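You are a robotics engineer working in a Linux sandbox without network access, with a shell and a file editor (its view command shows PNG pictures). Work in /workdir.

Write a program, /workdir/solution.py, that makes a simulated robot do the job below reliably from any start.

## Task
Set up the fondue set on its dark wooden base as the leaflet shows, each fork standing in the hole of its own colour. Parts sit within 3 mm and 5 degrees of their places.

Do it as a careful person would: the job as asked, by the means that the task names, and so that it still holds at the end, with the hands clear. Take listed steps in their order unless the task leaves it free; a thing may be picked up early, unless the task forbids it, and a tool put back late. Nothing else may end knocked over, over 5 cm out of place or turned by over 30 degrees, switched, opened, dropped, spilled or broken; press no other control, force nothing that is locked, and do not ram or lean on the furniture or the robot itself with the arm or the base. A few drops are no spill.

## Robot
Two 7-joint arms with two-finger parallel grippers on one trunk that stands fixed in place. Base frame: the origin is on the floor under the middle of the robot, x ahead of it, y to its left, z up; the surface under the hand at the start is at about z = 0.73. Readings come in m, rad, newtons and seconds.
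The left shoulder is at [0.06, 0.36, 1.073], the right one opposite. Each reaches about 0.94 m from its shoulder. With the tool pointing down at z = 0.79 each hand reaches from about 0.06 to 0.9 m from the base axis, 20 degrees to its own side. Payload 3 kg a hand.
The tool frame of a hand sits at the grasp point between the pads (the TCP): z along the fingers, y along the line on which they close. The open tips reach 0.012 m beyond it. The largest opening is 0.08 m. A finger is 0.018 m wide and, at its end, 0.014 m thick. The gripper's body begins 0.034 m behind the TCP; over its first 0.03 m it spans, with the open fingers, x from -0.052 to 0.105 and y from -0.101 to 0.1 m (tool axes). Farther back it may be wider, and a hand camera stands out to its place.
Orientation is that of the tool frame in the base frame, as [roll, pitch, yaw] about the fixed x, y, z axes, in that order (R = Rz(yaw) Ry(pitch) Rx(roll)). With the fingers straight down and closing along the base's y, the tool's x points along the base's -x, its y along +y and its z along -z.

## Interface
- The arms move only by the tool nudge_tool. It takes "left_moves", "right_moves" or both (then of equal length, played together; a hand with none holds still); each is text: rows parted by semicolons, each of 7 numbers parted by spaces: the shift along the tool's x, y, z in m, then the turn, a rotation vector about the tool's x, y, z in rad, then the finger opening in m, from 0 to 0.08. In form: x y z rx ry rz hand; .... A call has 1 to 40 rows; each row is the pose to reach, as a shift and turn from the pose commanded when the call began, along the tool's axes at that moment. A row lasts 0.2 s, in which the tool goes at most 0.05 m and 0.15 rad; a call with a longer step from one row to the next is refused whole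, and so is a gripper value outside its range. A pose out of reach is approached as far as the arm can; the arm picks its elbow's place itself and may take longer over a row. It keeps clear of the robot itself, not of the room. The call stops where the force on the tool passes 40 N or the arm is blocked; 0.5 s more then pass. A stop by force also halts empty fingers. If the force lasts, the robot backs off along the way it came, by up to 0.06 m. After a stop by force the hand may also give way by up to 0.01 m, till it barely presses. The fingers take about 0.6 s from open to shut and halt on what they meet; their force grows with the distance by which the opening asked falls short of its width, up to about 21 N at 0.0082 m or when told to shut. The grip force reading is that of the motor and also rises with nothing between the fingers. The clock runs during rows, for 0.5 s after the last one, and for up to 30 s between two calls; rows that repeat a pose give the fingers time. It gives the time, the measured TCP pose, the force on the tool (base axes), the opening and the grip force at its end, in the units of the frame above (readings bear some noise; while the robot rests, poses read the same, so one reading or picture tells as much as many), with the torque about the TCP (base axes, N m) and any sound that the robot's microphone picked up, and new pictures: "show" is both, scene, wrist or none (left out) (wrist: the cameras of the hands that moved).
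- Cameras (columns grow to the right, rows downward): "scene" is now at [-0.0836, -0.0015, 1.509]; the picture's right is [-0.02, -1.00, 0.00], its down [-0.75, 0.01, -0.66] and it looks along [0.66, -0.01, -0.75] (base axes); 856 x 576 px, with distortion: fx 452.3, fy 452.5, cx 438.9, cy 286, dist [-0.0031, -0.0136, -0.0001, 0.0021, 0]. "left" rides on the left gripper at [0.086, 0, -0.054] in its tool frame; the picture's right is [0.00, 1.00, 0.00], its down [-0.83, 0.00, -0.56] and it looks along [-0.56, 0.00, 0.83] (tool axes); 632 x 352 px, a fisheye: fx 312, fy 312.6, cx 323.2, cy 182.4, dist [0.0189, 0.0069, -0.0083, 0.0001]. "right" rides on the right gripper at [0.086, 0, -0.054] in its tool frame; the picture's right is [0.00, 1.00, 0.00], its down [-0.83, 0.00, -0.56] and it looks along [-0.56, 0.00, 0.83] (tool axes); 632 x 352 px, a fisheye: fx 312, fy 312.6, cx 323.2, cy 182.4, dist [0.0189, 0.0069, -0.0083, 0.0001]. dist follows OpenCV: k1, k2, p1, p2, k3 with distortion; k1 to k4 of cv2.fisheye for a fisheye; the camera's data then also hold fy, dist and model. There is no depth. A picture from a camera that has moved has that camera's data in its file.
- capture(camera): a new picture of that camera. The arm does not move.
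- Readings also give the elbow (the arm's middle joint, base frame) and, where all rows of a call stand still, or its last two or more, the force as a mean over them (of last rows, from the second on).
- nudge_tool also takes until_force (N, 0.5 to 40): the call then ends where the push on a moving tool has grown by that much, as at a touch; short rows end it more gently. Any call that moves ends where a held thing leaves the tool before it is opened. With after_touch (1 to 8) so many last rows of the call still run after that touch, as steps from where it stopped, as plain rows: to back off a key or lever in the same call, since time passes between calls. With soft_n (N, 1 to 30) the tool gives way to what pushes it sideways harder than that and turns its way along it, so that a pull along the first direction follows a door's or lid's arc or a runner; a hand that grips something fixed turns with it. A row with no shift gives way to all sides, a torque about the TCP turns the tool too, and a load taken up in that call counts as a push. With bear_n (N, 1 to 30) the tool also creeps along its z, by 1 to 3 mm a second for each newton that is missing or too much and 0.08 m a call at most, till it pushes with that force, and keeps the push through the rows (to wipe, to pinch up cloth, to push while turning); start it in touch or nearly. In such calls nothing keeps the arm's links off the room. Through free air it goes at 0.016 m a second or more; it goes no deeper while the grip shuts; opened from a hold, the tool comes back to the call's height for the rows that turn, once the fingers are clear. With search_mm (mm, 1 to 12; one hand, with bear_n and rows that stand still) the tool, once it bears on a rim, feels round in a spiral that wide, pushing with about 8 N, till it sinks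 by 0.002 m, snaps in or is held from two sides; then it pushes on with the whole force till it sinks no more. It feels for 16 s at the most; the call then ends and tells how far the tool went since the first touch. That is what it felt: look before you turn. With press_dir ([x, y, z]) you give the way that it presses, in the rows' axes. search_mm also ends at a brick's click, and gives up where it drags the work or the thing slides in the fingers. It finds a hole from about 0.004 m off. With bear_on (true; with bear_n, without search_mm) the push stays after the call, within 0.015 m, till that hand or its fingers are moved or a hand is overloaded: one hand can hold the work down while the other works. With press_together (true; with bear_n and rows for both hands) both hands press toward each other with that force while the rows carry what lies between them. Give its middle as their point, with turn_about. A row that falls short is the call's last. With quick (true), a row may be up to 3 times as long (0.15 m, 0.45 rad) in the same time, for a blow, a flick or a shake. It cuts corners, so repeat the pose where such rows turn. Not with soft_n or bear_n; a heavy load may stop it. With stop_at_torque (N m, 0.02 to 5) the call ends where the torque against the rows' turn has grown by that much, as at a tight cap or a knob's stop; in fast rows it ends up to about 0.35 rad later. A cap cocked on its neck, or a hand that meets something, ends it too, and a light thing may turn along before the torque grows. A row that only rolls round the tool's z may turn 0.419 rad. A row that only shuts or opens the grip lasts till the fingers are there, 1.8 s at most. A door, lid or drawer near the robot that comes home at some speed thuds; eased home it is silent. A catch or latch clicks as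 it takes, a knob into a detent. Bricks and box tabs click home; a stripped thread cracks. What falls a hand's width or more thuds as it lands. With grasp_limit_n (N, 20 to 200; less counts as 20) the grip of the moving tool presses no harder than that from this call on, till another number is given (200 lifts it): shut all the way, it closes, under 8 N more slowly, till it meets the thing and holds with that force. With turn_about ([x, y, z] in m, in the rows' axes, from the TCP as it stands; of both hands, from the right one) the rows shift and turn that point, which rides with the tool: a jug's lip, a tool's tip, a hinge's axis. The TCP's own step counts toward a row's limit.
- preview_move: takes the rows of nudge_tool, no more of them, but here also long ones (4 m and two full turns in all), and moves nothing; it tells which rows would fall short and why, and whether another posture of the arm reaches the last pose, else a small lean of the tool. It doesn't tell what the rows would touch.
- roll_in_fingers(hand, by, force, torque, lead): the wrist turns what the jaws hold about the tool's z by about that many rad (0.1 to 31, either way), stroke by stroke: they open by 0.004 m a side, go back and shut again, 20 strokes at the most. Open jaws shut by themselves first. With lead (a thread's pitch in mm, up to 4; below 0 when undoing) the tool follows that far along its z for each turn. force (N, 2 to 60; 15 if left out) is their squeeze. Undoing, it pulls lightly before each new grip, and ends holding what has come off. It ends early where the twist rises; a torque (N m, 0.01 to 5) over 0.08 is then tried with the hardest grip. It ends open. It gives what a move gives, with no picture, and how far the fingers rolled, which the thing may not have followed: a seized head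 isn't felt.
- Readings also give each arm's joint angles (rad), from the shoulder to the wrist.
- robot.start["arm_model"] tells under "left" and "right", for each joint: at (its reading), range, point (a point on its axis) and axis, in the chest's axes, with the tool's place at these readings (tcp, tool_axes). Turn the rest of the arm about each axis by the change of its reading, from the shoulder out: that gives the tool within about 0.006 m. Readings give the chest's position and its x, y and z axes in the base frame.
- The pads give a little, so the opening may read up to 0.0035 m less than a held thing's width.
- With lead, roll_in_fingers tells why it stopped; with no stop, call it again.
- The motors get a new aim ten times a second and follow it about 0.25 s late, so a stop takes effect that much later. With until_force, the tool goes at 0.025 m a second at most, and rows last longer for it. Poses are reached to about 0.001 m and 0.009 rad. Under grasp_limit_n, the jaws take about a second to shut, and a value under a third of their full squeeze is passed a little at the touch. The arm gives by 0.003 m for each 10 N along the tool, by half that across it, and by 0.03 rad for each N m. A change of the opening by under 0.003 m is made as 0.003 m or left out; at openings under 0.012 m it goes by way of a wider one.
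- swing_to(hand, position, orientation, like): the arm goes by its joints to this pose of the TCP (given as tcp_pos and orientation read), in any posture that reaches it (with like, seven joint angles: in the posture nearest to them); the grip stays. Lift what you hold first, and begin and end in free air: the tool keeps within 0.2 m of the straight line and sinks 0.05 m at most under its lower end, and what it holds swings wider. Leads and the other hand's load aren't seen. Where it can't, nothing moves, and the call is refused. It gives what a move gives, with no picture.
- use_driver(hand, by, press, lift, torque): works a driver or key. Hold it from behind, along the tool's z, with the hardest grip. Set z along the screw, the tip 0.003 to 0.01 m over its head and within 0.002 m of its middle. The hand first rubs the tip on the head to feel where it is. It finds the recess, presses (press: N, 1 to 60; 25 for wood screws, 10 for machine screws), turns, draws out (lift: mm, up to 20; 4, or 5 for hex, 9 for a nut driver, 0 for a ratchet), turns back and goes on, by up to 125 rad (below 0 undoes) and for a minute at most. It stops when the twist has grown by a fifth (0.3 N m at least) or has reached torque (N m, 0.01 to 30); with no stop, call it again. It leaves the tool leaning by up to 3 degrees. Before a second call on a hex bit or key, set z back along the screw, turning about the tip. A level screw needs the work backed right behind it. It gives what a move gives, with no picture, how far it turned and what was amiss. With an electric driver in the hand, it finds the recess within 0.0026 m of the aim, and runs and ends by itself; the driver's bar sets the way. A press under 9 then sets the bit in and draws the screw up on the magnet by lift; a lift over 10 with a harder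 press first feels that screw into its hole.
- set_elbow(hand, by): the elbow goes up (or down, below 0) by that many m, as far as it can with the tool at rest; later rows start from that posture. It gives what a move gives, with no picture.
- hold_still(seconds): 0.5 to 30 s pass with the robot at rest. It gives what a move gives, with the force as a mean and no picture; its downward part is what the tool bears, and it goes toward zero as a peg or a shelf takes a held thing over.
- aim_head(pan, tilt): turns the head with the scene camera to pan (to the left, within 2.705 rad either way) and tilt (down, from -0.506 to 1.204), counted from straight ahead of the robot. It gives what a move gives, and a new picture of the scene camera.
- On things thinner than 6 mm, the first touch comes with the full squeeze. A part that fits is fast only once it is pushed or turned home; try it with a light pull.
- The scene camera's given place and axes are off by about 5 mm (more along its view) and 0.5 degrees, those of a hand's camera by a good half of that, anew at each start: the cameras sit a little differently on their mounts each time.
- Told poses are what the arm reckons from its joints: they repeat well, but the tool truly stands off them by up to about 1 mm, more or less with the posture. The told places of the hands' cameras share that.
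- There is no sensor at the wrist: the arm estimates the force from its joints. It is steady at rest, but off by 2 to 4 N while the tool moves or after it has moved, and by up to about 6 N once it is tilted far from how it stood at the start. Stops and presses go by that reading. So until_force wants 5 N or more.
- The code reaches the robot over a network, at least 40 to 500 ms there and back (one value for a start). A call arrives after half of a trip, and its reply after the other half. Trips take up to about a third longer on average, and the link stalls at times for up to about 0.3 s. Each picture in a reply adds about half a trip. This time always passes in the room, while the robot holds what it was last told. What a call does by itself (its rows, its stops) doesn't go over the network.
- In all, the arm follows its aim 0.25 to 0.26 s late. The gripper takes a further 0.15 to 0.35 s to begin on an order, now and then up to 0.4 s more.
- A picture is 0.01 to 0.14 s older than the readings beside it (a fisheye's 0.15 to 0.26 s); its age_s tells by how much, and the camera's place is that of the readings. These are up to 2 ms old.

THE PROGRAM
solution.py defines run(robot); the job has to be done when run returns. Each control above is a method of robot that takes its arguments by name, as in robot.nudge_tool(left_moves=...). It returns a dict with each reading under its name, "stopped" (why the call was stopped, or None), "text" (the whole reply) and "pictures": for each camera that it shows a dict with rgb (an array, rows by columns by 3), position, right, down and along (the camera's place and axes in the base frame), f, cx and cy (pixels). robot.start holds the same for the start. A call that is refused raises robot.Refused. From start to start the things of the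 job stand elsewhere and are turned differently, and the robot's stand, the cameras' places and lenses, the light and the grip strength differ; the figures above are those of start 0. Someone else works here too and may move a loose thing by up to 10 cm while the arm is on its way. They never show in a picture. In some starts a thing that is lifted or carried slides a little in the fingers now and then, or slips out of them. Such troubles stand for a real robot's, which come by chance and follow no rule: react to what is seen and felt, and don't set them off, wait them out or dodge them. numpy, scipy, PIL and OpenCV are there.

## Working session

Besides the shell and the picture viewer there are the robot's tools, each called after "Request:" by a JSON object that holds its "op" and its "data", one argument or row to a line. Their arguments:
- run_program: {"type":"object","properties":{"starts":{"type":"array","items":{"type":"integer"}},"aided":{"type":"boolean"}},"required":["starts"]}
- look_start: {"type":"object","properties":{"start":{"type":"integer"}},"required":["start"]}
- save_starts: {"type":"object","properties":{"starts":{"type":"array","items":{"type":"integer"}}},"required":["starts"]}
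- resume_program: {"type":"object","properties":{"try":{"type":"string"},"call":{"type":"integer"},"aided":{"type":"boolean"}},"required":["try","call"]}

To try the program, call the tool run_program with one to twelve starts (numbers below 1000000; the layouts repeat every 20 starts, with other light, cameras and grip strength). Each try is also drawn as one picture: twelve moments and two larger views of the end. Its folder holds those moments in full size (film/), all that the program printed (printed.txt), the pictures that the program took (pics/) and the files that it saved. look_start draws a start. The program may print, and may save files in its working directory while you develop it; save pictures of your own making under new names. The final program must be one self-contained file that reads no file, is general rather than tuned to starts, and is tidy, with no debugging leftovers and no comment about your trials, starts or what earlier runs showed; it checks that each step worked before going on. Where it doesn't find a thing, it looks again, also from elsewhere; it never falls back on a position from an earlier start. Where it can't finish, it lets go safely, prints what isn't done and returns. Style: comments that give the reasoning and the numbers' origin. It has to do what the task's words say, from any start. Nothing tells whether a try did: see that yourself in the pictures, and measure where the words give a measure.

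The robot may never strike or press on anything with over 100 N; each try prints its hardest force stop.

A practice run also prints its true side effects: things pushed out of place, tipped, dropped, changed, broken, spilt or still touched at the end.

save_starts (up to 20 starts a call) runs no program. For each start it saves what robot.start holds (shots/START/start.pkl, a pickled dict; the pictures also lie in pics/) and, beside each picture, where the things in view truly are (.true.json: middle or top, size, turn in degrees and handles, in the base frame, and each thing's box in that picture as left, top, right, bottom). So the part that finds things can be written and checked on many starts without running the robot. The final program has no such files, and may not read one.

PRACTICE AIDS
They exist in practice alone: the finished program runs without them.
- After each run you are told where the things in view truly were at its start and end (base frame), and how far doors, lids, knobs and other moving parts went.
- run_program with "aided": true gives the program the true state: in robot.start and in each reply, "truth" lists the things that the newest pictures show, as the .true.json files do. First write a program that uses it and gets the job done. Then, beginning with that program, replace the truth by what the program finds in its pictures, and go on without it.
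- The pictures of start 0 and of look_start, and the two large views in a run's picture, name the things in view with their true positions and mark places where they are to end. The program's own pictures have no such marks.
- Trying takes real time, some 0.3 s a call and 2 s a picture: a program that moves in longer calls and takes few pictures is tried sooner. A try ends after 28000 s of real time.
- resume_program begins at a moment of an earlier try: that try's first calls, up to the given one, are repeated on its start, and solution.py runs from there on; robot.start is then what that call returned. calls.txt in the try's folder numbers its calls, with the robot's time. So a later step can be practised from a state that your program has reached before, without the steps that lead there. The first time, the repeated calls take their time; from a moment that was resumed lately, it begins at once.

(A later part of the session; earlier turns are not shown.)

```bash
cd /workdir && cat src/60_job.py dev/harness.py dev/lib.py dev/build.sh dev/potdata.py dev/v.py dev/show.sh dev/t_plan.py dev/t_parts.py dev/t_fork.py; cat /tmp/t.py
```

```text
# ---------------------------------------------------------------------------------------------
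# The job
# ---------------------------------------------------------------------------------------------

PARK = np.array([0.42, 0.62, 1.12])     # beside the head camera's picture, and over everything
ATTEMPTS = 5
# How far things may stand from where they are expected, as (three shifts, three turns).
BASE_FROM_AFAR = (0.008, 0.008, 0.008, 0.004, 0.004, 0.015)
BASE_FROM_NEAR = (0.002, 0.002, 0.0015, 0.004, 0.004, 0.006)
IN_FINGERS = (0.002, 0.001, 0.0015, 0.025, 0.04, 0.03)
IN_HOLDER = (0.003, 0.003, 0.001, 0.02, 0.02, 0.03)


class Job:
    def __init__(self, robot):
        self.robot = robot
        self.arms = [Arm(robot, side) for side in ("left", "right")]
        self.table = None
        self.head_error = Pose()
        self.base_seen_by = None

    # Getting about

    def park(self, arm):
        side = -arm.mirror
        goal = Pose(PARK * (1, side, 1), tool_turn(0.6 * side))
        if np.linalg.norm(arm.pose.p - goal.p) > 0.03:
            # Until the table has been seen, all is taken as full up to the parking height.
            heights = self.table.heights() if self.table else HeightMap(PARK[2] - 0.03)
            arm.run(plan_route(arm, heights, goal))

    def travel(self, arm, goal, load=None):
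        """Takes a hand to `goal`, with the other one out of its way, and gives its view there."""
        for other in self.arms:
            if other is not arm:
                self.park(other)
        arm.run(plan_route(arm, self.table.heights(), goal, load) + [goal] * 2, show=True)
        return arm.view()

    # Looking

    def head_view(self):
        for arm in self.arms:
            self.park(arm)
        view = View(self.robot.capture(camera="scene")["pictures"]["scene"])
        view.pose = view.pose @ self.head_error
        return view

    def hand_view(self, place, distance, arms=None):
        """A hand camera's view of a place given in the base's frame."""
        table = self.table
        return self.travel(*plan_viewpoint(arms or self.arms, table.heights(), table.base(place), distance))

    def survey(self):
        for arm in self.arms:
            arm.calibrate()
        view = self.head_view()
        fit = find_base(view)
        if fit.support < 0.52:
            raise Trouble("the base is not in sight")
        table = self.table = Table(fit.pose, find_leaflet(view, fit.pose))
        table.parts = ([Part(LEG, Pose(slot)) for slot in LEG_SLOTS]
                       + [Part(FORK, Pose(slot)) for slot in FORK_SLOTS])
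        for kind in (CROWN, RING, COLLAR, POT, CUP):
            table.parts.append(Part(kind))
            table.find(view, table.parts[-1])
        table.note_clutter(view)

        close = self.hand_view(BLOCK_TOP * Z, 0.25).behind(table.screens(FIXTURES))
        fit = search([close], base_marks, Guess(table.base, BASE_FROM_AFAR))
        if fit.support < 0.5:
            raise Trouble("the base's marks are not where it seemed to be")
        self.head_error = view.pose.inv() @ fit.pose @ table.base.inv() @ view.pose
        table.base = fit.pose

    def refit_base(self, view):
        """Sets the base where this view shows it. What is then measured against it in the same
        view is free of the errors of that arm and camera."""
        table = self.table
        guess = Guess(upright(table.base.p, table.base.yaw), BASE_FROM_NEAR)
        fit = search([view.behind(table.screens(FIXTURES))], base_marks, guess)
        if fit.support > 0.5 and fit.in_view > 0.08:
            table.base, self.base_seen_by = fit.pose, view.arm

    def inspect(self, view, part):
        """Measures a part in a close view; tells whether it is there."""
        table, kind = self.table, part.kind
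        view, pose = view.behind(table.screens(part)), table.base @ part.pose
        if kind.circles:
            fit = fit_loose(view, kind, pose, 0.005, 0.1)
        else:
            fit = search([view], kind.outline, Guess(pose, IN_HOLDER))
        part.pose = table.base.inv() @ fit.pose if kind.shows(view, fit) else None
        return part.pose is not None

    def seek(self, part):
        if not (part.kind.circles and self.table.find(self.head_view(), part)):
            raise Trouble(f"the {part.name} was not found")

    def assign_forks(self):
        """Gives each fork the hole whose paint is nearest to its handle's hue."""
        table, forks = self.table, self.table.of(FORK)
        view = self.hand_view(FORK_SLOTS.mean(0) + 0.06 * Z, 0.3)
        for fork in forks:
            if not self.inspect(view, fork):
                raise Trouble("a fork is not in its rack")
            colours = view.behind(table.screens(fork)).colours((table.base @ fork.pose)(FORK.patch_points))
            fork.hue = hue(np.median(colours, 0))
        view = self.hand_view(BLOCK_TOP * Z, 0.25)
        self.refit_base(view)
        view = view.behind(table.screens())
        paints = [hue(np.median(view.colours(table.base(ring_points(0.0095, BLOCK_TOP, 24, hole))), 0))
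                  for hole in FORK_HOLES]
        _, holes = linear_sum_assignment([[fork.hue @ paint for paint in paints] for fork in forks],
                                         maximize=True)
        for fork, hole in zip(forks, holes):
            fork.seat = Pose(FORK_HOLES[hole] - FORK.sink * Z)

    # Handling

    def stages(self, part):
        """Where a part may be stood on its way, so that the other hand can take it on."""
        if part.kind is not FORK:
            return []
        table = self.table
        block = [hole - FORK.sink * Z for hole in FORK_HOLES if hole[0] == part.seat.p[0]]
        return [table.base @ Pose(place) for place in [*FORK_SLOTS, *block]
                if all(np.linalg.norm(other.pose.p - place) > 0.01 for other in table.standing())]

    def approach(self, part):
        """Brings a hand over a part, where the close view confirms the planned grip."""
        table, kind, looked = self.table, part.kind, False
        for _ in range(8):
            if part.pose is None:
                self.seek(part)
            pose = table.base @ part.pose
            plan = plan_transfer(self.arms, table.heights(part), kind, pose, table.base @ part.aim,
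                                 self.stages(part))
            arm, goal = plan.arm, stand_off(kind, pose, pose @ plan.grip)[-1]
            if kind is COLLAR and arm is not self.base_seen_by and not looked:
                # In the hand it will hide base and pot, so this arm measures them beforehand.
                view = self.hand_view(0.1 * Z, 0.3, [arm])
                self.refit_base(view)
                self.inspect(view, part.rests_in)
            off = arm.pose.inv() @ goal
            if looked and np.linalg.norm(off.p) < 0.02 and np.linalg.norm(rotvec(off.R)) < 0.2:
                return plan
            arm.set_opening(kind.opening)
            view = self.travel(arm, goal)
            looked = self.inspect(view, part)
            if not looked and kind.circles:
                table.find(view, part)
        raise Trouble(f"the {part.name} is not where it seemed to be")

    def pick(self, arm, part, grip):
        """Takes a part and lifts it clear; gives its pose in the tool frame."""
        kind, pose = part.kind, self.table.base @ part.pose
        tool = pose @ grip
        clear, over = stand_off(kind, pose, tool)
        if arm.run(straight([arm.pose, over, clear, tool], 0.004), until_force=8):
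            raise Trouble(f"the fingers met something on the way down to the {part.name}")
        arm.set_opening(0.0)
        if not arm.holds(kind):
            raise Trouble(f"the fingers closed on {arm.width * 1000:.1f} mm, not on the {part.name}")
        held, part.pose = arm.pose.inv() @ pose, None
        arm.glide(arm.pose.shifted((kind.sink + 0.015) * Z), 0.008)
        if not arm.holds(kind):
            raise Trouble(f"the {part.name} slipped out")
        return held

    def see_held(self, arm, view, part, held):
        """Where a held part truly hangs; a part that has slid takes the wider search."""
        view = view.behind(self.table.screens())
        for scale in (1, 3):
            guess = Guess(arm.pose @ held, scale * np.array(IN_FINGERS), arm.pose)
            fit = search([view], part.kind.outline, guess)
            if arm.holds(part.kind) and part.kind.shows(view, fit):
                return fit.pose
        raise Trouble(f"the {part.name} is not seen in the fingers")

    def line_up(self, arm, part, held, target):
        """Lowers a held part to 4 mm over its place, steering by pictures that show both. Gives
        its pose in the tool frame, and the tool pose that takes out the last bit of error."""
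        table, kind = self.table, part.kind
        for step in range(5):
            view = arm.view()
            pose = self.see_held(arm, view, part, held)
            self.refit_base(view.behind([(pose, kind)]))
            wanted = (table.base @ target).shifted((kind.sink + (0.004 if step else 0.009)) * Z)
            if not kind.period:
                wanted.R = swing(pose.axis, wanted.axis) @ pose.R
            # The wrist sticks and then jumps by 0.01 rad, so turns under that only add noise.
            square = np.linalg.norm(rotvec(wanted.R.T @ pose.R)) < (0.01 if step < 2 else 0.02)
            if square:
                wanted.R = pose.R
            miss = (wanted.p - pose.p) * (1, 1, 0)
            if np.linalg.norm(miss) < 0.0015:
                wanted.p -= 0.3 * miss          # small shifts come out a third too long
            goal = wanted @ pose.inv() @ arm.pose
            if step == 4 or step > 1 and square and np.linalg.norm(miss) < 0.0006:
                return arm.pose.inv() @ pose, goal
            # Always arriving from above keeps the joints' play on the same side.
            arm.run(straight([arm.pose, goal.shifted(0.003 * Z), goal], 0.003) + [goal] * 2, show=True)

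    def insert(self, arm, part, held, target):
        """Carries a part to a pose in the base's frame and lowers it till it bears there."""
        table, kind = self.table, part.kind

        def gap():
            return (arm.pose @ held).p[2] - table.base(target.p)[2]

        self.travel(arm, (table.base @ target).shifted((kind.sink + 0.015) * Z) @ held.inv(),
                    held(kind.skin))
        for feel in (False, False, True):
            held, hover = self.line_up(arm, part, held, target)
            arm.run(straight([arm.pose, hover.shifted(-0.0015 * Z),
                              hover.shifted(-(kind.sink + 0.006) * Z)], 0.0015), until_force=6)
            if gap() > kind.sink / 2 and feel:
                arm.run([arm.pose] * 5, bear_n=10, search_mm=4, press_dir=list(-arm.pose.R[2]))
                arm.glide(arm.pose.shifted(0.002 * Z))
            if gap() < kind.sink / 2 + 0.001 * feel:
                arm.glide(arm.pose.shifted(0.001 * Z))      # eases the push before letting go
                part.pose = target
                return
            # A touch above the rim tells that the part hangs lower than it seemed to.
            low = max(gap() - kind.sink, 0)
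            held = held.shifted(-low * arm.pose.R[2])
            arm.glide(hover.shifted((0.008 + low) * Z), 0.005, show=True)
        raise Trouble(f"the {part.name} does not go in")

    def let_go(self, arm, part):
        """Opens and draws back; what still hangs in the fingers is first lowered till it bears."""
        if arm.holds(part.kind) and part.pose is None:
            arm.glide(arm.pose.shifted((self.table.base.p[2] - arm.pose.p[2]) * Z), 0.003, until_force=6)
        arm.set_opening(part.kind.opening)
        arm.glide(arm.pose.shifted(STAND_OFF * Z), 0.01, show=True)

    def carry(self, part):
        """One try at taking a part to its seat; a part that won't go there is put back."""
        plan = self.approach(part)
        arm, source, target = plan.arm, part.pose, self.table.base.inv() @ plan.target
        try:
            held = self.pick(arm, part, plan.grip)
            try:
                self.insert(arm, part, held, target)
            except Trouble:
                if arm.holds(part.kind):
                    self.insert(arm, part, held, source)
                raise
        finally:
            self.let_go(arm, part)
        view = arm.view()
        self.refit_base(view)
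        self.inspect(view, part)

    def fit_in(self, part):
        """Brings a part to its seat; tells whether it was then seen there."""
        for _ in range(ATTEMPTS):
            if part.seated:
                break
            try:
                self.carry(part)
            except Trouble as trouble:
                print(f"{part.name}: {trouble}")
        return part.seated

    def assemble(self):
        table = self.table
        (cup,), (crown,), (ring,), (pot,), (collar,) = map(table.of, (CUP, CROWN, RING, POT, COLLAR))
        legs = table.of(LEG)
        for part, z in ((cup, 0.0097), (crown, 0.0395), (ring, 0.0894), (pot, 0.0922), (collar, 0.1645)):
            part.seat = Pose(z * Z)
        crown.rests_in, pot.rests_in, collar.rests_in = cup, ring, pot
        for leg, hole in zip(legs, LEG_HOLES[::-1]):
            leg.seat = Pose(hole - LEG.sink * Z)
        self.assign_forks()
        forks = sorted(table.of(FORK), key=lambda fork: (fork.seat.p[0], -table.base(fork.seat.p * Y)[0]))
        for part in [cup, crown, *legs, ring, pot, collar, *forks]:
            if not self.fit_in(part):
                raise Trouble(f"the {part.name} is not in its place")


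def run(robot):
    job = Job(robot)
    try:
        job.survey()
        job.assemble()
    except Trouble as trouble:
        print(f"Not done: {trouble}")
    for arm in job.arms:
        job.park(arm)


# ======================= DEV HARNESS (not part of the final program) =======================
import pickle, time, traceback, json, os
np.set_printoptions(suppress=True, linewidth=220)
_NAMES={'burner cup':CUP,'burner crown':CROWN,'stand leg':LEG,'pot ring':RING,'cheese pot':POT,'splash collar':COLLAR,'fondue fork':FORK}
def _mm(v,n=1): return np.round(np.asarray(v,float)*1e3,n)
class _Proxy:
    def __init__(s,robot): s.r=robot; s.start=robot.start; s.Refused=robot.Refused; s.n=0; s.log=[]; s.truth=robot.start.get('truth'); s.f=open('calls.pkl','wb'); pickle.dump(('start',{},robot.start),s.f)
    def __getattr__(s,name):
        def call(**k):
            s.n+=1; r=getattr(s.r,name)(**k); pickle.dump((name,k,r),s.f); s.f.flush()
            if r.get('truth'): s.truth=r['truth']
            s.last=r
            side='left' if 'left_moves' in k else 'right' if 'right_moves' in k else None
            if side:
                o={a:b for a,b in k.items() if 'moves' not in a and a!='press_dir'}
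                extra=r['text'] if (r['stopped'] and 'as much as was asked' not in r['stopped']) or 'search_mm' in k or 'out of reach' in r['text'] or 'hear' in r['text'] or 'sound' in r['text'] else ''
< truncated lines 312-327 >
...,np.degrees(fit.pose.yaw),t),flush=True)
        _V.append(0); pickle.dump(dict(call=_P.n,name=name,pose=(fit.pose.p,fit.pose.R),guess=(g.p,g.R),sigma=guess.sigma,frame=(guess.frame.p,guess.frame.R),cam=(v.pose.p,v.pose.R),side=getattr(v,'side',None),screens=[(p.p,p.R,so.tubes,so.boxes) for p,so in v.screens]),_FF); _FF.flush()
    return fit
_plan=plan_transfer
def plan_transfer(*a,**k):
    pl=_plan(*a,**k); print('   plan %s %s score %.2f lean %.0f target %s'%(a[2].name,pl.arm.side,pl.score,np.degrees(np.arccos(-pl.grip.axis[2])),_mm((_J.table.base.inv()@pl.target).p,0))); return pl
def _trace(name):
    f=getattr(Job,name)
    def g(s,*a,**k):
        print('%s %s'%(name.upper(),' '.join(x.name for x in a if isinstance(x,Part))),flush=True); r=f(s,*a,**k)
        if name in('carry',):
            p=[x for x in a if isinstance(x,Part)][0]
            if p.pose is not None and p.seat is not None: o=p.seat.inv()@p.pose; print('   => %s off %s tilt %.1f yaw %.1f seated %s'%(p.name,_mm(o(p.kind.height/2*Z)-p.kind.height/2*Z),np.degrees(o.tilt),np.degrees(o.yaw),p.seated))
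        return r
    setattr(Job,name,g)
for _n in('survey','seek','assign_forks','approach','pick','line_up','insert','carry','fit_in','let_go'):
    if hasattr(Job,_n): _trace(_n)
_init=Job.__init__
def _i(s,r):
    global _J; _J=s; _init(s,r)
Job.__init__=_i
_cal=Arm.calibrate
def _c(s): _cal(s); print('   calib',s.side,'%.2f'%s.mount_support,_mm(s.mount_error.p),np.round(rotvec(s.mount_error.R),4))
Arm.calibrate=_c
_T=[]
def _ti(s,*a): Exception.__init__(s,*a); _T.append('#%d %s'%(_P.n,str(a[0])[:70]))
Trouble.__init__=_ti
_run=run
def run(robot):
    global _P,_FF
    _P=_Proxy(robot); _FF=open('fits.pkl','wb'); t=time.time()
    try: _run(_P)
    except Exception: traceback.print_exc(file=__import__('sys').stdout)
    print('TROUBLES',_T); print('END calls %d real %.0f s cpu %.0f s'%(_P.n,time.time()-t,time.process_time()))
import pickle,sys,glob,json,time
from PIL import Image,ImageDraw
for f in sorted(glob.glob('/workdir/src/*.py')): exec(compile(open(f).read(),f,'exec'))
np.set_printoptions(suppress=True,linewidth=200)
def mm(v,n=1): return np.round(np.asarray(v)*1e3,n)
def matched(v,outline,pose,reach=2):
    e,n,_=edges_in_sight(v,outline,pose); P=v.project(pose(e.points)); f,w=match_edges(v,P,n,e.contrast,reach); return e,P,n,f,w
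def overlay(v,items,size=600,pad=12,box=None):
    M=[matched(v,o,p) for o,p in items]; U=np.concatenate([m[1] for m in M]) if M else []
    if box is None:
        lo,hi=(U.min(0)-pad,U.max(0)+pad) if len(U) else (np.zeros(2),np.array(v.rgb.shape[1::-1])); c=(lo+hi)/2; h=(hi-lo).max()/2; box=[int(c[0]-h),int(c[1]-h),int(c[0]-h)+int(2*h),int(c[1]-h)+int(2*h)]
    k=size/(box[2]-box[0]); im=Image.fromarray(v.rgb.astype(np.uint8)).crop(box).resize((size,int(k*(box[3]-box[1]))),Image.BICUBIC); D=ImageDraw.Draw(im)
    r=1.3 if k>1.5 else .6
    for e,P,n,f,w in M:
        for u,o in zip(P,(w>0.3)&(np.abs(np.sum((f-P)*n,1))<1)): x,y=(u+.5-box[:2])*k; D.ellipse((x-r,y-r,x+r,y+r),fill=(0,255,0) if o else (255,0,255))
    return im.rotate(180) if v.fisheye else im
def sheet(ims,cols,out='/tmp/a.png',tags=None):
    w=max(i.width for i in ims);h=max(i.height for i in ims); W=Image.new('RGB',(w*cols,h*-(-len(ims)//cols)))
    for k,i in enumerate(ims):
        if tags: ImageDraw.Draw(i).text((3,3),str(tags[k]),fill=(255,255,0))
        W.paste(i,((k%cols)*w,(k//cols)*h))
    W.save(out)
class FakeRobot:
    def __init__(s,start): s.start=start
def start_of(n): return pickle.load(open(f'/workdir/shots/{n}/start.pkl','rb'))
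def truth_of(n):
    T=[]
    for c in ['scene','left','right']:
        for t in json.load(open(f'/workdir/shots/{n}/pics/000_{c}.true.json'))['things']:
            if not any(u['name']==t['name'] and u['centre']==t['centre'] for u in T): T.append(t)
    return T
NAMES={'burner cup':CUP,'burner crown':CROWN,'stand leg':LEG,'pot ring':RING,'cheese pot':POT,'splash collar':COLLAR,'fondue fork':FORK}
def piece_fit(obs,kind,fixed=()):
    """obs: (view,pose). Joint fit of a radial and axial offset per outline piece, poses free."""
    rows=[];n=len(kind.edges(Z)); J=[];r=[];W=[];cnt=np.zeros(n)
    for oi,(v,pose) in enumerate(obs):
        eye=pose.inv()(v.pose.p)
        for pi,pc in enumerate(kind.edges(eye)):
            pc=pc.only(~kind.hides(pc.points,eye)); e,P,nn,f,w=matched(v,lambda _:pc,pose,3)
            if not len(P): continue
            d=np.sum((f-P)*nn,1); j=np.zeros((len(P),2*n+6*len(obs))); s=lambda q:np.sum((v.project(q)-P)*nn,1)/1e-5
            j[:,2*pi]=s(pose(e.points+1e-5*unit(e.outward*[1,1,0]))); j[:,2*pi+1]=s(pose(e.points+1e-5*Z))
            for a in range(6): j[:,2*n+6*oi+a]=s(pose.stepped(1e-5*np.eye(6)[a])(e.points))
            J.append(j);r.append(d);W.append(w);cnt[pi]+=len(d); rows+= [pi]*len(d)
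    J=np.concatenate(J);r=np.concatenate(r);W=np.concatenate(W);rows=np.array(rows); x=np.zeros(J.shape[1])
    sg=np.r_[np.full(2*n,.002),np.tile([.003,.003,.003,.05,.05,.05],len(obs))]; sg[list(fixed)]=1e-6
    for sc in (2,1.5,1,.7,.5,.5):
        w=W/(1+((r-J@x)/sc)**2)**2; x=np.linalg.solve(J.T@(w[:,None]*J)+np.diag(sg**-2.),J.T@(w*r))
    for pi in range(n): m=rows==pi; print('   piece',pi,'out %+.2f z %+.2f'%tuple(x[2*pi:2*pi+2]*1e3),'n',m.sum(),'sup %.2f'%np.mean(W[m]*(np.abs(r-J@x)[m]<1)),'mad %.2f'%np.median(np.abs(r-J@x)[m]))
def true_base(n):
    T=truth_of(n%20)+truth_of(n%20+20); b=[t for t in T if t['name']=='pot ring'][0]
    return upright([*b['centre'][:2],0.739],np.radians(b['yaw']))@Pose([0.33,0.018,0])
def true_things(n):
    T=[]
    for t in truth_of(n%20)+truth_of(n%20+20):
        if not any(u['name']==t['name'] and np.linalg.norm(np.subtract(u['centre'],t['centre']))<.01 for u in T): T.append(t)
    return T
def calls_of(run):
    out=[];f=open(glob.glob(f'/workdir/runs/{run}*/calls.pkl')[0],'rb')
    while True:
        try: out.append(pickle.load(f))
        except EOFError: return out
def fits_of(run):
    out=[];f=open(glob.glob(f'/workdir/runs/{run}*/fits.pkl')[0],'rb')
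    while True:
        try: out.append(pickle.load(f))
        except EOFError: return out
def pose_of(r,s): return Pose(r[s+'_tcp_pos'],Rotation.from_euler('xyz',r[s+'_orientation']).as_matrix())
def view_of(C,f):
    r=C[f['call']][2]; cam=Pose(*f['cam']); pic=min((p for k,p in r['pictures'].items()),key=lambda p:np.linalg.norm(p['position']-cam.p)); v=View(pic); v.pose=cam
    v.screens=[(Pose(p,R),Solid(t,b)) for p,R,t,b in f['screens']]; return v
KINDS={k.name:k for k in NAMES.values()}
def outline_of(f): return base_marks if f['name']=='base' else KINDS[f['name']].outline
def guess_of(f): return Guess(Pose(*f['guess']),f['sigma'],Pose(*f['frame']))
#!/bin/bash
# build.sh [final] : concatenates src (+ harness unless final) into solution.py
cd /workdir; cat src/*.py > solution.py; [ "$1" = final ] || cat dev/harness.py >> solution.py
python -m py_compile solution.py && wc -l solution.py
exec(open('/workdir/dev/lib.py').read())
def obs_of(runs,name,kind):
    """(run, call, view, true thing, fitted pose, guess) for each distinct picture in which `name` was fitted"""
    out=[]
    for run in runs:
        C=calls_of(run);F=fits_of(run);seen={}
        for i,f in enumerate(F):
            if f['name']!=kind.name: continue
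            T=[t for t in C[f['call']][2].get('truth') or [] if t['name']==name]
            if not T: continue
            c=Pose(*f['pose'])(kind.height/2*Z); t=min(T,key=lambda t:np.linalg.norm(c-t['centre']))
            if np.linalg.norm(c-t['centre'])>.03: continue
            if f['call'] in seen: seen[f['call']]['pose']=Pose(*f['pose']); continue
            side=min(('left','right'),key=lambda s:np.linalg.norm(pose_of(C[f['call']][2],s).p-f['cam'][0])); r=C[f['call']][2]
            seen[f['call']]=o=dict(run=run,call=f['call'],i=i,v=view_of(C,f),t=t,pose=Pose(*f['pose']),f=f,tool=pose_of(r,side),w=r[side+'_gripper_width'],side=side); out.append(o)
    return out
RUNS=['009_start0','010_start0','010_start8','011_start1','011_start2','011_start3','011_start8']
import sys
exec(open('/workdir/dev/lib.py').read())
run=sys.argv[1]; idx=eval(sys.argv[2]); C=calls_of(run); F=fits_of(run)
ims=[]
for i in idx:
    f=F[i]; v=view_of(C,f); ims.append(overlay(v,[(outline_of(f),Pose(*f['pose']))],size=int(sys.argv[3]) if len(sys.argv)>3 else 632,box=[0,0,632,352] if len(sys.argv)<=4 else None))
sheet(ims,int(sys.argv[4]) if len(sys.argv)>4 else 2,tags=idx)
#!/bin/bash
# show.sh RUN FROM TO : log between call numbers, without good base fits
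awk -v a=$2 -v b=$3 '/^   #[0-9]+/{n=substr($1,2)+0} n>=a && n<=b' /workdir/runs/$1*/printed.txt | grep -v "base sup 0.[789]\|base sup 1.00" | grep -v "^ *$" | cut -c1-${4:-175}
exec(open('/workdir/dev/lib.py').read())
def world(n):
    B=true_base(n); T=Table(B,B@upright([-.2,.327,-.009],np.pi))
    for t in true_things(n):
        k=NAMES.get(t['name'])
        if k and k.circles:
            R=rot(np.radians(t['yaw'])*Z)
            if t['tilt']>3: R=rot(B.R[:,0]*np.radians(t['tilt'])*(-1 if B.inv()(t['centre'])[1]>0.1 else 1))@R
            T.parts.append(Part(k,B.inv()@Pose(np.array(t['centre'])-R[:,2]*k.height/2,R)))
    T.parts+=[Part(LEG,Pose(p)) for p in LEG_SLOTS]+[Part(FORK,Pose(p)) for p in FORK_SLOTS]
    return T
if __name__=='__main__':
  for n in eval(sys.argv[1]):
    T=world(n); st=start_of(n); arms=[Arm(FakeRobot(st),s) for s in('left','right')]; F=T.of(FORK); out=[]; t0=time.time()
    steps=[(T.of(CUP)[0],(0,0,.01)),(T.of(CROWN)[0],(0,0,.04))]+[(l,(*h[:2],.012)) for l,h in zip(T.of(LEG),LEG_HOLES[::-1])]+[(T.of(RING)[0],(0,0,.09)),(T.of(POT)[0],(0,0,.094)),(T.of(COLLAR)[0],(0,0,.168))]
    steps+=[(F[f],(*FORK_HOLES[h,:2],.015)) for f,h in (((4,2),(1,1),(5,0),(0,5),(3,4),(2,3)) if n!=4 else ((5,0),(1,1),(4,2),(2,3),(3,4),(0,5)))]
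    for part,seat in steps:
        k=part.kind; seat=Pose(seat)
        for again in range(3):
            H=T.heights(part)
            stages=[T.base@Pose(p) for p in [*FORK_SLOTS,*(FORK_HOLES[:3]-.03*Z)] if all(np.linalg.norm(f.pose.p-p)>.01 for f in F)] if k is FORK else [T.base@upright((.065,.165,0),a) for a in(0,.8,1.6,2.4)] if k is POT else []
            try: pl=plan_transfer(arms,H,k,T.base@part.pose,T.base@seat,stages)
            except Trouble as e: out.append(k.name+' NONE'); part.pose=seat; break
            pl.arm.pose=(T.base@part.pose@pl.grip).shifted(Z*(k.sink+.01)); pl.arm.width=k.grip_width
            try:
                r=plan_route(pl.arm,H,(pl.target@pl.grip).shifted(Z*(k.sink+.016)),pl.grip.inv()(k.skin)); p,R=stack(r); top=(r[np.argmax(p[:,2])]@pl.grip.inv()).p[2]-.739
            except Trouble: top=9
            part.pose=T.base.inv()@pl.target; done=np.linalg.norm(part.pose.p-seat.p)<.001
            out.append('%s%s %s%.1f/%.0f/%.0f'%(k.name[:3],'' if done else '*',pl.arm.side[0].upper(),pl.score,np.degrees(np.arccos(-pl.grip.axis[2])),top*100))
            if done: break
    print(n,mm(T.base.p[:2],0),' '.join(out),'%.0fs'%(time.time()-t0),flush=True)
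exec(open('/workdir/dev/lib.py').read())
R={k:[] for k in NAMES}; ims=[]
for n in eval(sys.argv[1]):
    t0=time.time(); st=start_of(n); v=View(st['pictures']['scene']); f=find_base(v); T=Table(f.pose,find_leaflet(v,f.pose)); tb=true_base(n); line_=[]
    for name in ('burner crown','pot ring','splash collar','cheese pot','burner cup'):
        k=NAMES[name]; part=Part(k); T.parts.append(part); ok=T.find(v,part); t=[t for t in true_things(n) if t['name']==name][0]
        if not ok: line_.append(k.name+' MISSING'); continue
        P=tb@part.pose; c=np.median(v.colours((T.base@part.pose)(k.patch_points)),0)+1
        line_.append('%s %.0f/%.0f/%.0f b%.2f'%(k.name,1e3*np.linalg.norm(P(k.height/2*Z)-t['centre']),np.degrees(P.tilt)-t['tilt'],np.degrees(wrap(P.yaw-np.radians(t['yaw']),k.period or 1e-9)),c[2]/c[0]))
    T.parts+=[Part(LEG,Pose(p)) for p in LEG_SLOTS]+[Part(FORK,Pose(p)) for p in FORK_SLOTS]
    T.note_clutter(v); t1=time.time(); H=T.heights()
    print(n,mm(T.leaflet.p[:2],0),' | '.join(line_),'%.1fs %.2fs'%(t1-t0,time.time()-t1),flush=True)
    if len(ims)<6:
        p=v.read(v.project(HeightMap.places(.73))); h=np.clip((H.heights-.725)/.1,0,1)[...,None]**.6*255*np.ones(3); ims.append(Image.fromarray(np.hstack([a[60:470,90:660][::-1,::-1] for a in (p,h)]).astype(np.uint8)).resize((948,341)))
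sheet(ims,2)
exec(open('/workdir/dev/lib.py').read())
C=calls_of('010_start0'); F=fits_of('010_start0'); obs=[]; n=0
for i,f in enumerate(F):
    if f['name']!='fork' or i<100: continue
    v=view_of(C,f); g=guess_of(f); held=abs(f['sigma'][2]-.0015)<1e-6
    T=[t for t in C[f['call']][2]['truth'] if t['name']=='fondue fork']
    if not held:
        p=g.at(np.zeros(6))
        if abs(p.p[2]-.754)<.002: g=Guess(p.shifted(-.005*Z),f['sigma'])
    elif len(sys.argv)>1: g.sigma[:]=eval(sys.argv[1])
    fit=search([v],FORK.outline,g); c=fit.pose(.097*Z); t=min(T,key=lambda t:np.linalg.norm(c-t['centre']))
    print(i,'held' if held else 'free','%.2f'%fit.support,'in tool',mm(g.frame.inv()(fit.pose.p)) if held else '','err',mm(c-t['centre']),'tilt %.1f/%.0f'%(np.degrees(fit.pose.tilt),t['tilt']))
    if not held or n%3==0: obs.append((v,fit.pose))
    n+=1
piece_fit(obs,FORK,fixed=(3,))
exec(open('/workdir/dev/potdata.py').read())
O=[o for o in obs_of(['010_start0','011_start1','011_start3'],'fondue fork',FORK) if o['w']<.012]
W=[Pose((0,0,.165),rot(s*.29*Y)) for s in (1,-1)]
S=Solid([(0,.0052,0,.088),(0,.002,.088,.165)])
def variant(d,dend,hc,n=8):
    def outline(eye):
        e=Edges.join([flanks(.0052,.003,.085,eye,d,16),rim(.0051,0,1,-1,eye,dend,count=32),rim(.0052,.0882,1,1,eye,d,count=32),flanks(.002,.1,.16,eye,ANY,10)]+[flanks(.0012,.005,.0095,p.inv()(eye),hc,n).placed(p) for p in W])
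        return e.only(~S.hides(e.points,eye))
    return outline
R={}
for o in O[::3]+O[-5:-1]:
    v=o['v']; tool=o['tool']
    nominal=upright(tool.p-.177*Z,np.pi/2)
    c=np.median(v.colours(o['pose'](FORK.patch_points)),0) if o['t']['tilt']<3 else np.array([70,150,90.]); d=-unit(c-c.mean())
    s=''
    for nm,outl in (('any',variant(ANY,ANY,ANY)),('paint',variant(d,d,ANY)),('paintdark',variant(d,d,DARK_INSIDE)),('anydark',variant(ANY,BRIGHT_INSIDE,DARK_INSIDE))):
        fs=[search([v],outl,Guess(nominal.shifted(-d*Z),(0.002,0.001,0.003,0.025,0.08,0.03),tool)) for d in (0,.007,.014,.021)]
        er=[np.linalg.norm(f.pose(.097*Z)-o['t']['centre']) for f in fs]
        k=int(np.argmax([f.merit for f in fs])); f=fs[k]
        good=max([f.support for f,e in zip(fs,er) if e<.0025] or [0]); bad=max([f.support for f,e in zip(fs,er) if e>.0025] or [0])
        s+=' | %.2f/%.2f %s'%(good,bad,mm(f.pose(.097*Z)-o['t']['centre'])); R.setdefault(nm,[]).append((good,bad,er[k]))
    print(o['run'],o['call'],'tilt',o['t']['tilt'],s)
for k,r in R.items(): r=np.array(r); print(k,'good %.2f margin %.2f wrong %d'%(np.median(r[:,0]),np.median(r[:,0]-r[:,1]),(r[:,2]>.0025).sum()))
```

View /workdir/start0/pics/000_scene.png

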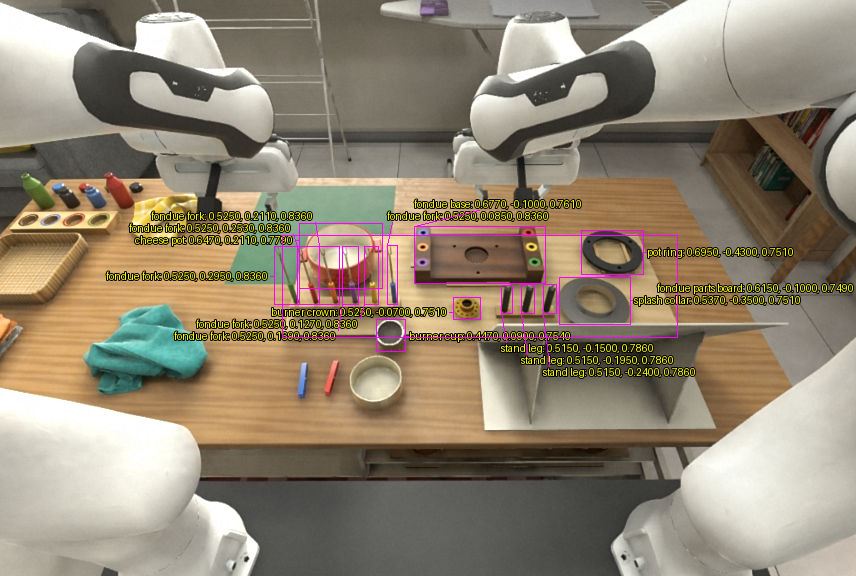

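```bash
cd /workdir && grep -h "^END" runs/*/printed.txt; cat dev/harness.py | sed -n 14,40p; dev/show.sh 010_start0 0 60 150 | head -120
```

```text
END calls 160 real 468 s cpu 42 s
END calls 277 real 1077 s cpu 62 s
END calls 5 real 31 s cpu 12 s
END calls 195 real 646 s cpu 46 s
END calls 171 real 564 s cpu 48 s
END calls 185 real 583 s cpu 44 s
END calls 176 real 604 s cpu 49 s
            s.last=r
            side='left' if 'left_moves' in k else 'right' if 'right_moves' in k else None
            if side:
                o={a:b for a,b in k.items() if 'moves' not in a and a!='press_dir'}
                extra=r['text'] if (r['stopped'] and 'as much as was asked' not in r['stopped']) or 'search_mm' in k or 'out of reach' in r['text'] or 'hear' in r['text'] or 'sound' in r['text'] else ''
                print('   #%d t%.0f %s rows %d %s -> p %s F %s w %.1f %s %s'%(s.n,r['clock'],side[0].upper(),k[side+'_moves'].count(';')+1,o,_mm(r[side+'_tcp_pos']),np.round(r[side+'_contact_force'],1),r[side+'_gripper_width']*1e3,'TOUCH' if r['stopped'] else '',extra[:420].replace('\n',' | ')),flush=True)
            else: print('   #%d %s %s'%(s.n,name,k),flush=True)
            return r
        return call
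_P=None;_J=None;_V=[]
def _kind_of(outline): return getattr(outline,'__self__',None)
_search=search
_depth=[0]
def search(views,outline,guess):
    fit=_search(views,outline,guess); v=views[0]; k=_kind_of(outline)
    if v.fisheye and (k or outline is base_marks):
        name=k.name if k else 'base'; g=guess.at(np.zeros(6)); t=''
        if k and _P.truth:
            c=fit.pose(k.height/2*Z); T=[u for u in _P.truth if _NAMES.get(u['name']) is k]
            if T: u=min(T,key=lambda u:np.linalg.norm(c-u['centre'])); t='| vs truth %s tilt %.1f yaw %.1f'%(_mm(c-u['centre']),u['tilt'],u['yaw'])
        print('      fit[%d] %s sup %.2f view %.2f p %s d %s tilt %.1f yaw %.1f %s'%(len(_V),name,fit.support,fit.in_view,_mm(fit.pose.p),_mm(fit.pose.p-g.p),np.degrees(fit.pose.tilt),np.degrees(fit.pose.yaw),t),flush=True)
        _V.append(0); pickle.dump(dict(call=_P.n,name=name,pose=(fit.pose.p,fit.pose.R),guess=(g.p,g.R),sigma=guess.sigma,frame=(guess.frame.p,guess.frame.R),cam=(v.pose.p,v.pose.R),side=getattr(v,'side',None),screens=[(p.p,p.R,so.tubes,so.boxes) for p,so in v.screens]),_FF); _FF.flush()
    return fit
_plan=plan_transfer
def plan_transfer(*a,**k):
    pl=_plan(*a,**k); print('   plan %s %s score %.2f lean %.0f target %s'%(a[2].name,pl.arm.side,pl.score,np.degrees(np.arccos(-pl.grip.axis[2])),_mm((_J.table.base.inv()@pl.target).p,0))); return pl
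def _trace(name):
SURVEY 
   calib left 0.97 [ 1.2  2.7 -1.4] [-0.0004 -0.0004 -0.0005]
   calib right 0.89 [-1.2 -1.  -4.9] [-0.0001 -0.0008 -0.0009]
   #1 t4 L rows 16 {} -> p [ 420.2  619.7 1119.9] F [-1.4 -0.1  1.9] w 80.0  
   #2 t10 R rows 24 {} -> p [ 419.9 -620.5 1119.9] F [ 1.1 -1.6 -1.6] w 80.0  
   #3 capture {'camera': 'scene'}
   #4 t25 R rows 25 {'show': 'wrist'} -> p [ 633.7 -129.6  926.9] F [ 1.2 -2.6 -1.4] w 80.0  
ASSIGN_FORKS 
   #5 t29 R rows 14 {'show': 'wrist'} -> p [485.6 117.9 992.8] F [-0.3 -2.9 -1.2] w 80.0  
      fit[1] fork sup 0.95 view 0.75 p [526.   85.5 738.5] d [-0.2  0.1 -0.1] tilt 0.1 yaw 89.9 | vs truth [ 0.8  0.5 -0.5] tilt 0.0 yaw 90.0
      fit[2] fork sup 0.88 view 0.76 p [526.2 127.4 738.5] d [ 0. -0. -0.] tilt 0.1 yaw 89.8 | vs truth [ 1.1  0.5 -0.5] tilt 0.0 yaw 90.0
      fit[3] fork sup 0.74 view 0.76 p [526.4 168.9 738.5] d [ 0.1 -0.5 -0. ] tilt 0.3 yaw 89.8 | vs truth [ 0.9  0.1 -0.5] tilt 0.0 yaw 90.0
      fit[4] fork sup 0.92 view 0.76 p [526.1 210.9 738.3] d [-0.3 -0.5 -0.1] tilt 0.3 yaw 89.8 | vs truth [ 0.7 -0.2 -0.7] tilt 0.0 yaw 90.0
      fit[5] fork sup 0.90 view 0.77 p [526.  252.4 738.2] d [-0.5 -1.  -0.2] tilt 0.3 yaw 89.8 | vs truth [ 0.6 -0.8 -0.8] tilt 0.0 yaw 90.0
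      fit[6] fork sup 0.92 view 0.72 p [526.2 294.6 738.2] d [-0.4 -0.9 -0.2] tilt 0.3 yaw 89.9 | vs truth [ 0.8 -0.6 -0.8] tilt 0.0 yaw 90.0
   #6 t34 R rows 14 {'show': 'wrist'} -> p [ 626.4 -113.8  937.8] F [-1.2  0.1 -1. ] w 80.0  
FIT_IN cup
APPROACH cup
   plan cup right score 1.00 lean 8 target [ 0.  0. 10.]
   #7 t36 R rows 3 {} -> p [ 626.4 -113.7  937.7] F [-1.3  0.1 -1.1] w 76.0  
   #8 t40 R rows 16 {'show': 'wrist'} -> p [440.2  88.7 838.2] F [-1.1 -2.7  1.6] w 76.0  
      fit[8] cup sup 0.83 view 1.00 p [452.3  91.3 736.3] d [ 6.5  2.1 -2.2] tilt 14.3 yaw 0.8 | vs truth [ 0.9  0.6 -0.3] tilt 15.0 yaw -26.0
   plan cup right score 1.00 lean 15 target [ 0.  0. 10.]
   #9 t42 R rows 5 {'show': 'wrist'} -> p [440.7  89.5 834.5] F [-0.8 -2.7 -0.5] w 76.0  
      fit[9] cup sup 0.77 view 1.00 p [452.7  90.9 736.4] d [ 0.3 -0.4  0.1] tilt 14.9 yaw 0.8 | vs truth [ 1.1  0.2 -0.2] tilt 15.0 yaw -26.0
   plan cup right score 1.00 lean 15 target [ 0.  0. 10.]
PICK cup
   #10 t47 R rows 19 {'until_force': 8} -> p [445.9  89.6 765.7] F [-0.4 -3.3  1.3] w 76.0  
   #11 t50 R rows 3 {} -> p [445.7  89.7 766. ] F [-0.6 -3.2  1.4] w 55.9  
   #12 t51 R rows 4 {} -> p [445.6  89.4 792.6] F [-0.4 -3.7 -2.4] w 55.9  
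PLACE cup
   #13 t57 R rows 22 {'show': 'wrist'} -> p [ 677.6 -101.3  805.5] F [ 0.6 -2.5 -0.3] w 55.9  
LINE_UP cup
      fit[10] cup sup 0.80 view 0.81 p [ 677.  -102.2  775.1] d [ 1.1 -0.7 -0.1] tilt 1.8 yaw 14.4 | vs truth [ 0.8  0.3 -0.9] tilt 2.0 yaw -12.0
   #14 t59 R rows 5 {'show': 'wrist'} -> p [ 677.9 -100.1  800.8] F [ 1.2 -1.1 -0.5] w 55.9  
      fit[12] cup sup 0.83 view 0.81 p [ 677.5 -100.1  770.3] d [ 1.4 -0.6  0.1] tilt 0.5 yaw 14.4 | vs truth [ 1.4  0.  -0.7] tilt 0.0 yaw -12.0
   #15 t61 R rows 5 {'show': 'wrist'} -> p [677.8 -99.9 794.6] F [ 2.3 -1.1 -0.7] w 55.9  
      fit[14] cup sup 0.80 view 0.83 p [ 676.8 -100.3  764.2] d [ 1.1 -0.7 -0.1] tilt 0.3 yaw 14.4 | vs truth [ 0.8 -0.2 -0.8] tilt 0.0 yaw -12.0
   #16 t65 R rows 12 {'until_force': 6} -> p [677.6 -99.7 778.6] F [ 0.9 -2.4  0.1] w 55.9 TOUCH 
   #17 t66 R rows 1 {} -> p [677.7 -99.9 779.3] F [ 0.7 -2.  -1.3] w 55.9  
LET_GO 
   #18 t68 R rows 3 {} -> p [677.7 -99.9 779.4] F [ 0.9 -2.  -0.6] w 75.8  
   #19 t71 R rows 9 {'show': 'wrist'} -> p [ 677.5 -100.   849.4] F [-1.6 -2.1 -0.9] w 75.8  
      fit[17] cup sup 0.84 view 1.00 p [677.  -99.3 748. ] d [-0.5  0.8 -0.4] tilt 1.5 yaw 15.0 | vs truth [ 1.1  0.2 -1. ] tilt 0.0 yaw -12.0
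   => cup off [ 0.3  0.4 -0.4] tilt 1.6 yaw -75.0 seated True
   => cup off [ 0.3  0.4 -0.4] tilt 1.6 yaw -75.0 seated True
FIT_IN crown
APPROACH crown
   plan crown right score 1.00 lean 8 target [ 0.  0. 40.]
   #20 t73 R rows 3 {} -> p [ 677.5 -100.   849.3] F [-1.8 -2.  -0.8] w 51.9  
   #21 t76 R rows 9 {'show': 'wrist'} -> p [525.3 -71.6 835. ] F [ 3.3 -2.5  0.4] w 51.9  
      fit[18] crown sup 0.96 view 1.00 p [525.3 -70.  739.6] d [-0.2  0.6  0.4] tilt 0.3 yaw -0.4 | vs truth [0.3 0.  0.6] tilt 0.0 yaw 90.0
      fit[19] crown sup 0.96 view 1.00 p [525.3 -69.9 739.6] d [-0.   0.1 -0.1] tilt 0.1 yaw -0.1 | vs truth [0.3 0.1 0.6] tilt 0.0 yaw 90.0
   plan crown right score 1.00 lean 8 target [ 0.  0. 40.]
PICK crown
   #22 t82 R rows 25 {'until_force': 8} -> p [525.9 -70.5 764.9] F [ 1.1 -4.2 -0.2] w 51.9  
   #23 t84 R rows 3 {} -> p [525.8 -70.5 765. ] F [ 0.7 -3.8 -0.2] w 29.1  
   #24 t86 R rows 3 {} -> p [525.5 -70.8 785.8] F [ 0.8 -3.1 -0.8] w 29.1  
PLACE crown
   #25 t89 R rows 9 {'show': 'wrist'} -> p [ 678.6 -100.8  824.3] F [ 1.4 -2.6 -0.1] w 29.1  
LINE_UP crown
      fit[20] crown sup 0.86 view 0.73 p [ 678.3 -100.3  798. ] d [ 1.2  0.  -0.8] tilt 0.3 yaw 0.0 | vs truth [ 0.2 -0.3  0. ] tilt 0.0 yaw 90.0
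   #26 t91 R rows 4 {'show': 'wrist'} -> p [ 677.  -100.4  819.6] F [-0.2 -2.7  0.2] w 29.1  
      fit[22] crown sup 0.87 view 0.73 p [677.  -99.8 793.4] d [ 1.3  0.1 -0.9] tilt 0.3 yaw 0.2 | vs truth [-0.   0.1 -0.6] tilt 0.0 yaw 90.0
   #27 t93 R rows 4 {'show': 'wrist'} -> p [ 677.3 -100.4  814.8] F [ 0.3 -2.8  0. ] w 29.1  
      fit[24] crown sup 0.86 view 0.73 p [677.3 -99.8 788.3] d [ 1.6  0.1 -1. ] tilt 0.7 yaw -0.1 | vs truth [ 0.1  0.2 -0.7] tilt 0.0 yaw 90.0
   #28 t96 R rows 9 {'until_force': 6} -> p [ 677.6 -100.   804. ] F [-0.9 -4.   3.4] w 29.1  
   #29 t97 R rows 1 {} -> p [ 677.7 -100.   804. ] F [-0.1 -3.9  1.6] w 29.1  
LET_GO 
   #30 t99 R rows 3 {} -> p [ 677.7 -100.   804. ] F [-0.3 -3.7  1. ] w 52.1  
   #31 t102 R rows 10 {'show': 'wrist'} -> p [ 677.6 -100.4  873. ] F [-1.6 -1.9 -1. ] w 52.1  
      fit[27] crown sup 0.95 view 1.00 p [677.4 -99.8 778.2] d [ 0.1  0.3 -0.1] tilt 0.4 yaw -0.0 | vs truth [ 0.3 -0.8  0.2] tilt 0.0 yaw 90.0
      fit[28] crown sup 0.95 view 1.00 p [677.4 -99.8 778.2] d [-0.  0.  0.] tilt 0.4 yaw 0.0 | vs truth [ 0.3 -0.8  0.2] tilt 0.0 yaw 90.0
   => crown off [ 0.3  0.  -0. ] tilt 0.3 yaw -89.9 seated True
   => crown off [ 0.3  0.  -0. ] tilt 0.3 yaw -89.9 seated True
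FIT_IN leg
APPROACH leg
   plan leg right score 1.00 lean 8 target [ 51. -29.  12.]
   #32 t104 R rows 3 {} -> p [ 677.5 -100.4  873.3] F [-1.2 -2.6 -0.9] w 30.0  
   #33 t107 R rows 9 {'show': 'wrist'} -> p [ 515.2 -150.   880.9] F [ 1.2 -2.8  0.5] w 30.0  
      fit[29] leg sup 0.96 view 1.00 p [ 516.  -149.4  741.7] d [0.6 0.6 0. ] tilt 0.4 yaw 90.0 | vs truth [ 0.7  0.5 -0.8] tilt 0.0 yaw 90.0
   plan leg right score 1.00 lean 8 target [ 51. -29.  12.]
PICK leg
   #34 t112 R rows 18 {'until_force': 8} -> p [ 516.3 -149.4  811.4] F [ 0.4 -3.7 -0.3] w 30.0  
   #35 t114 R rows 3 {} -> p [ 516.2 -149.4  811.2] F [ 0.5 -3.9 -0.1] w 14.8  
   #36 t116 R rows 3 {} -> p [ 515.9 -149.3  833.7] F [ 1.4 -2.4 -1.3] w 14.8  
PLACE leg
   #37 t119 R rows 13 {'show': 'wrist'} -> p [706.6 -49.1 844.2] F [ 0.4 -0.5 -1. ] w 14.8  
LINE_UP leg
      fit[30] leg sup 0.81 view 1.00 p [706.3 -49.2 775.4] d [ 0.6 -0.1  0.3] tilt 0.9 yaw 82.8 | vs truth [-0.4 -0.3 -0.1] tilt 0.0 yaw 83.0
   #38 t121 R rows 5 {'show': 'wrist'} -> p [709.1 -49.  837.3] F [-0.2 -1.2 -0.4] w 14.8  
      fit[32] leg sup 0.80 view 1.00 p [707.7 -49.1 768.3] d [ 0.7 -0.1  0.6] tilt 0.7 yaw 82.8 | vs truth [-0.7 -0.4 -0.2] tilt 1.0 yaw 83.0
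   #39 t123 R rows 4 {'show': 'wrist'} -> p [708.3 -47.7 831.3] F [ 1.1 -1.8 -0.8] w 14.8  
      fit[34] leg sup 0.75 view 1.00 p [706.  -48.3 762.3] d [ 0.6 -0.1  0.6] tilt 0.2 yaw 82.8 | vs truth [-0.8 -0.2 -0.2] tilt 1.0 yaw 83.0
   #40 t125 R rows 5 {'show': 'wrist'} -> p [709.5 -48.8 832. ] F [ 1.2 -1.7 -1.1] w 14.8  
      fit[36] leg sup 0.74 view 1.00 p [707.2 -49.7 763.2] d [ 0.6 -0.2  0.7] tilt 0.2 yaw 82.8 | vs truth [-0.7 -0.6 -0.3] tilt 1.0 yaw 83.0
   #41 t127 R rows 4 {'show': 'wrist'} -> p [708.4 -47.7 831.4] F [ 1.7 -1.9 -0.1] w 14.8  
      fit[38] leg sup 0.73 view 1.00 p [706.5 -48.5 762.5] d [ 0.7 -0.1  0.6] tilt 0.2 yaw 82.8 | vs truth [-0.4 -0.4 -1. ] tilt 1.0 yaw 83.0
   #42 t130 R rows 5 {'show': 'wrist'} -> p [708.8 -48.6 831.4] F [ 1.2 -2.4  0.7] w 14.8  
      fit[40] leg sup 0.73 view 1.00 p [706.9 -49.6 762.5] d [ 0.5 -0.2  0.6] tilt 0.2 yaw 82.8 | vs truth [ 0.  -0.4 -1. ] tilt 1.0 yaw 83.0
   #43 t133 R rows 10 {'until_force': 6} -> p [709.  -48.4 818.8] F [ 0.2 -4.   4.5] w 14.8  
   #44 t134 R rows 1 {} -> p [709.  -48.4 818.8] F [ 0.9 -3.7  2.8] w 14.8  
LET_GO 
   #45 t136 R rows 3 {} -> p [709.  -48.4 818.8] F [ 0.7 -3.7  2.2] w 29.8  
   #46 t139 R rows 10 {'show': 'wrist'} -> p [708.9 -47.8 888.7] F [ 1.9 -1.7 -0.4] w 29.8  
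      fit[43] leg sup 0.95 view 1.00 p [707.1 -49.5 750.3] d [ 0.  -0.1 -0. ] tilt 0.8 yaw 82.5 | vs truth [ 0.5 -0.7 -0.2] tilt 0.0 yaw 83.0
   => leg off [-0.2  0.6 -0. ] tilt 0.8 yaw -7.5 seated True
   => leg off [-0.2  0.6 -0. ] tilt 0.8 yaw -7.5 seated True
FIT_IN leg
APPROACH leg
   plan leg right score 1.00 lean 8 target [-51. -29.  12.]
   #47 t143 R rows 12 {'show': 'wrist'} -> p [ 515.5 -194.8  881.1] F [ 2.5 -3.2 -1.4] w 29.8  
      fit[44] leg sup 0.94 view 1.00 p [ 515.8 -194.8  741.5] d [0.2 0.8 0.2] tilt 0.4 yaw 90.0 | vs truth [ 0.5  0.1 -1. ] tilt 0.0 yaw 90.0
   plan leg right score 1.00 lean 8 target [-51. -29.  12.]
PICK leg
   #48 t148 R rows 19 {'until_force': 8} -> p [ 516.5 -194.8  810. ] F [ 1.2 -4.1 -0.1] w 29.8  
   #49 t150 R rows 3 {} -> p [ 516.4 -194.8  810. ] F [ 0.9 -3.8  0. ] w 14.8  
   #50 t151 R rows 3 {} -> p [ 516.3 -194.9  833.2] F [ 0.7 -3.7 -3.7] w 14.8  
PLACE leg
   #51 t154 R rows 11 {'show': 'wrist'} -> p [ 708.4 -151.9  841.8] F [-1.6 -2.3 -1.4] w 14.8  
```

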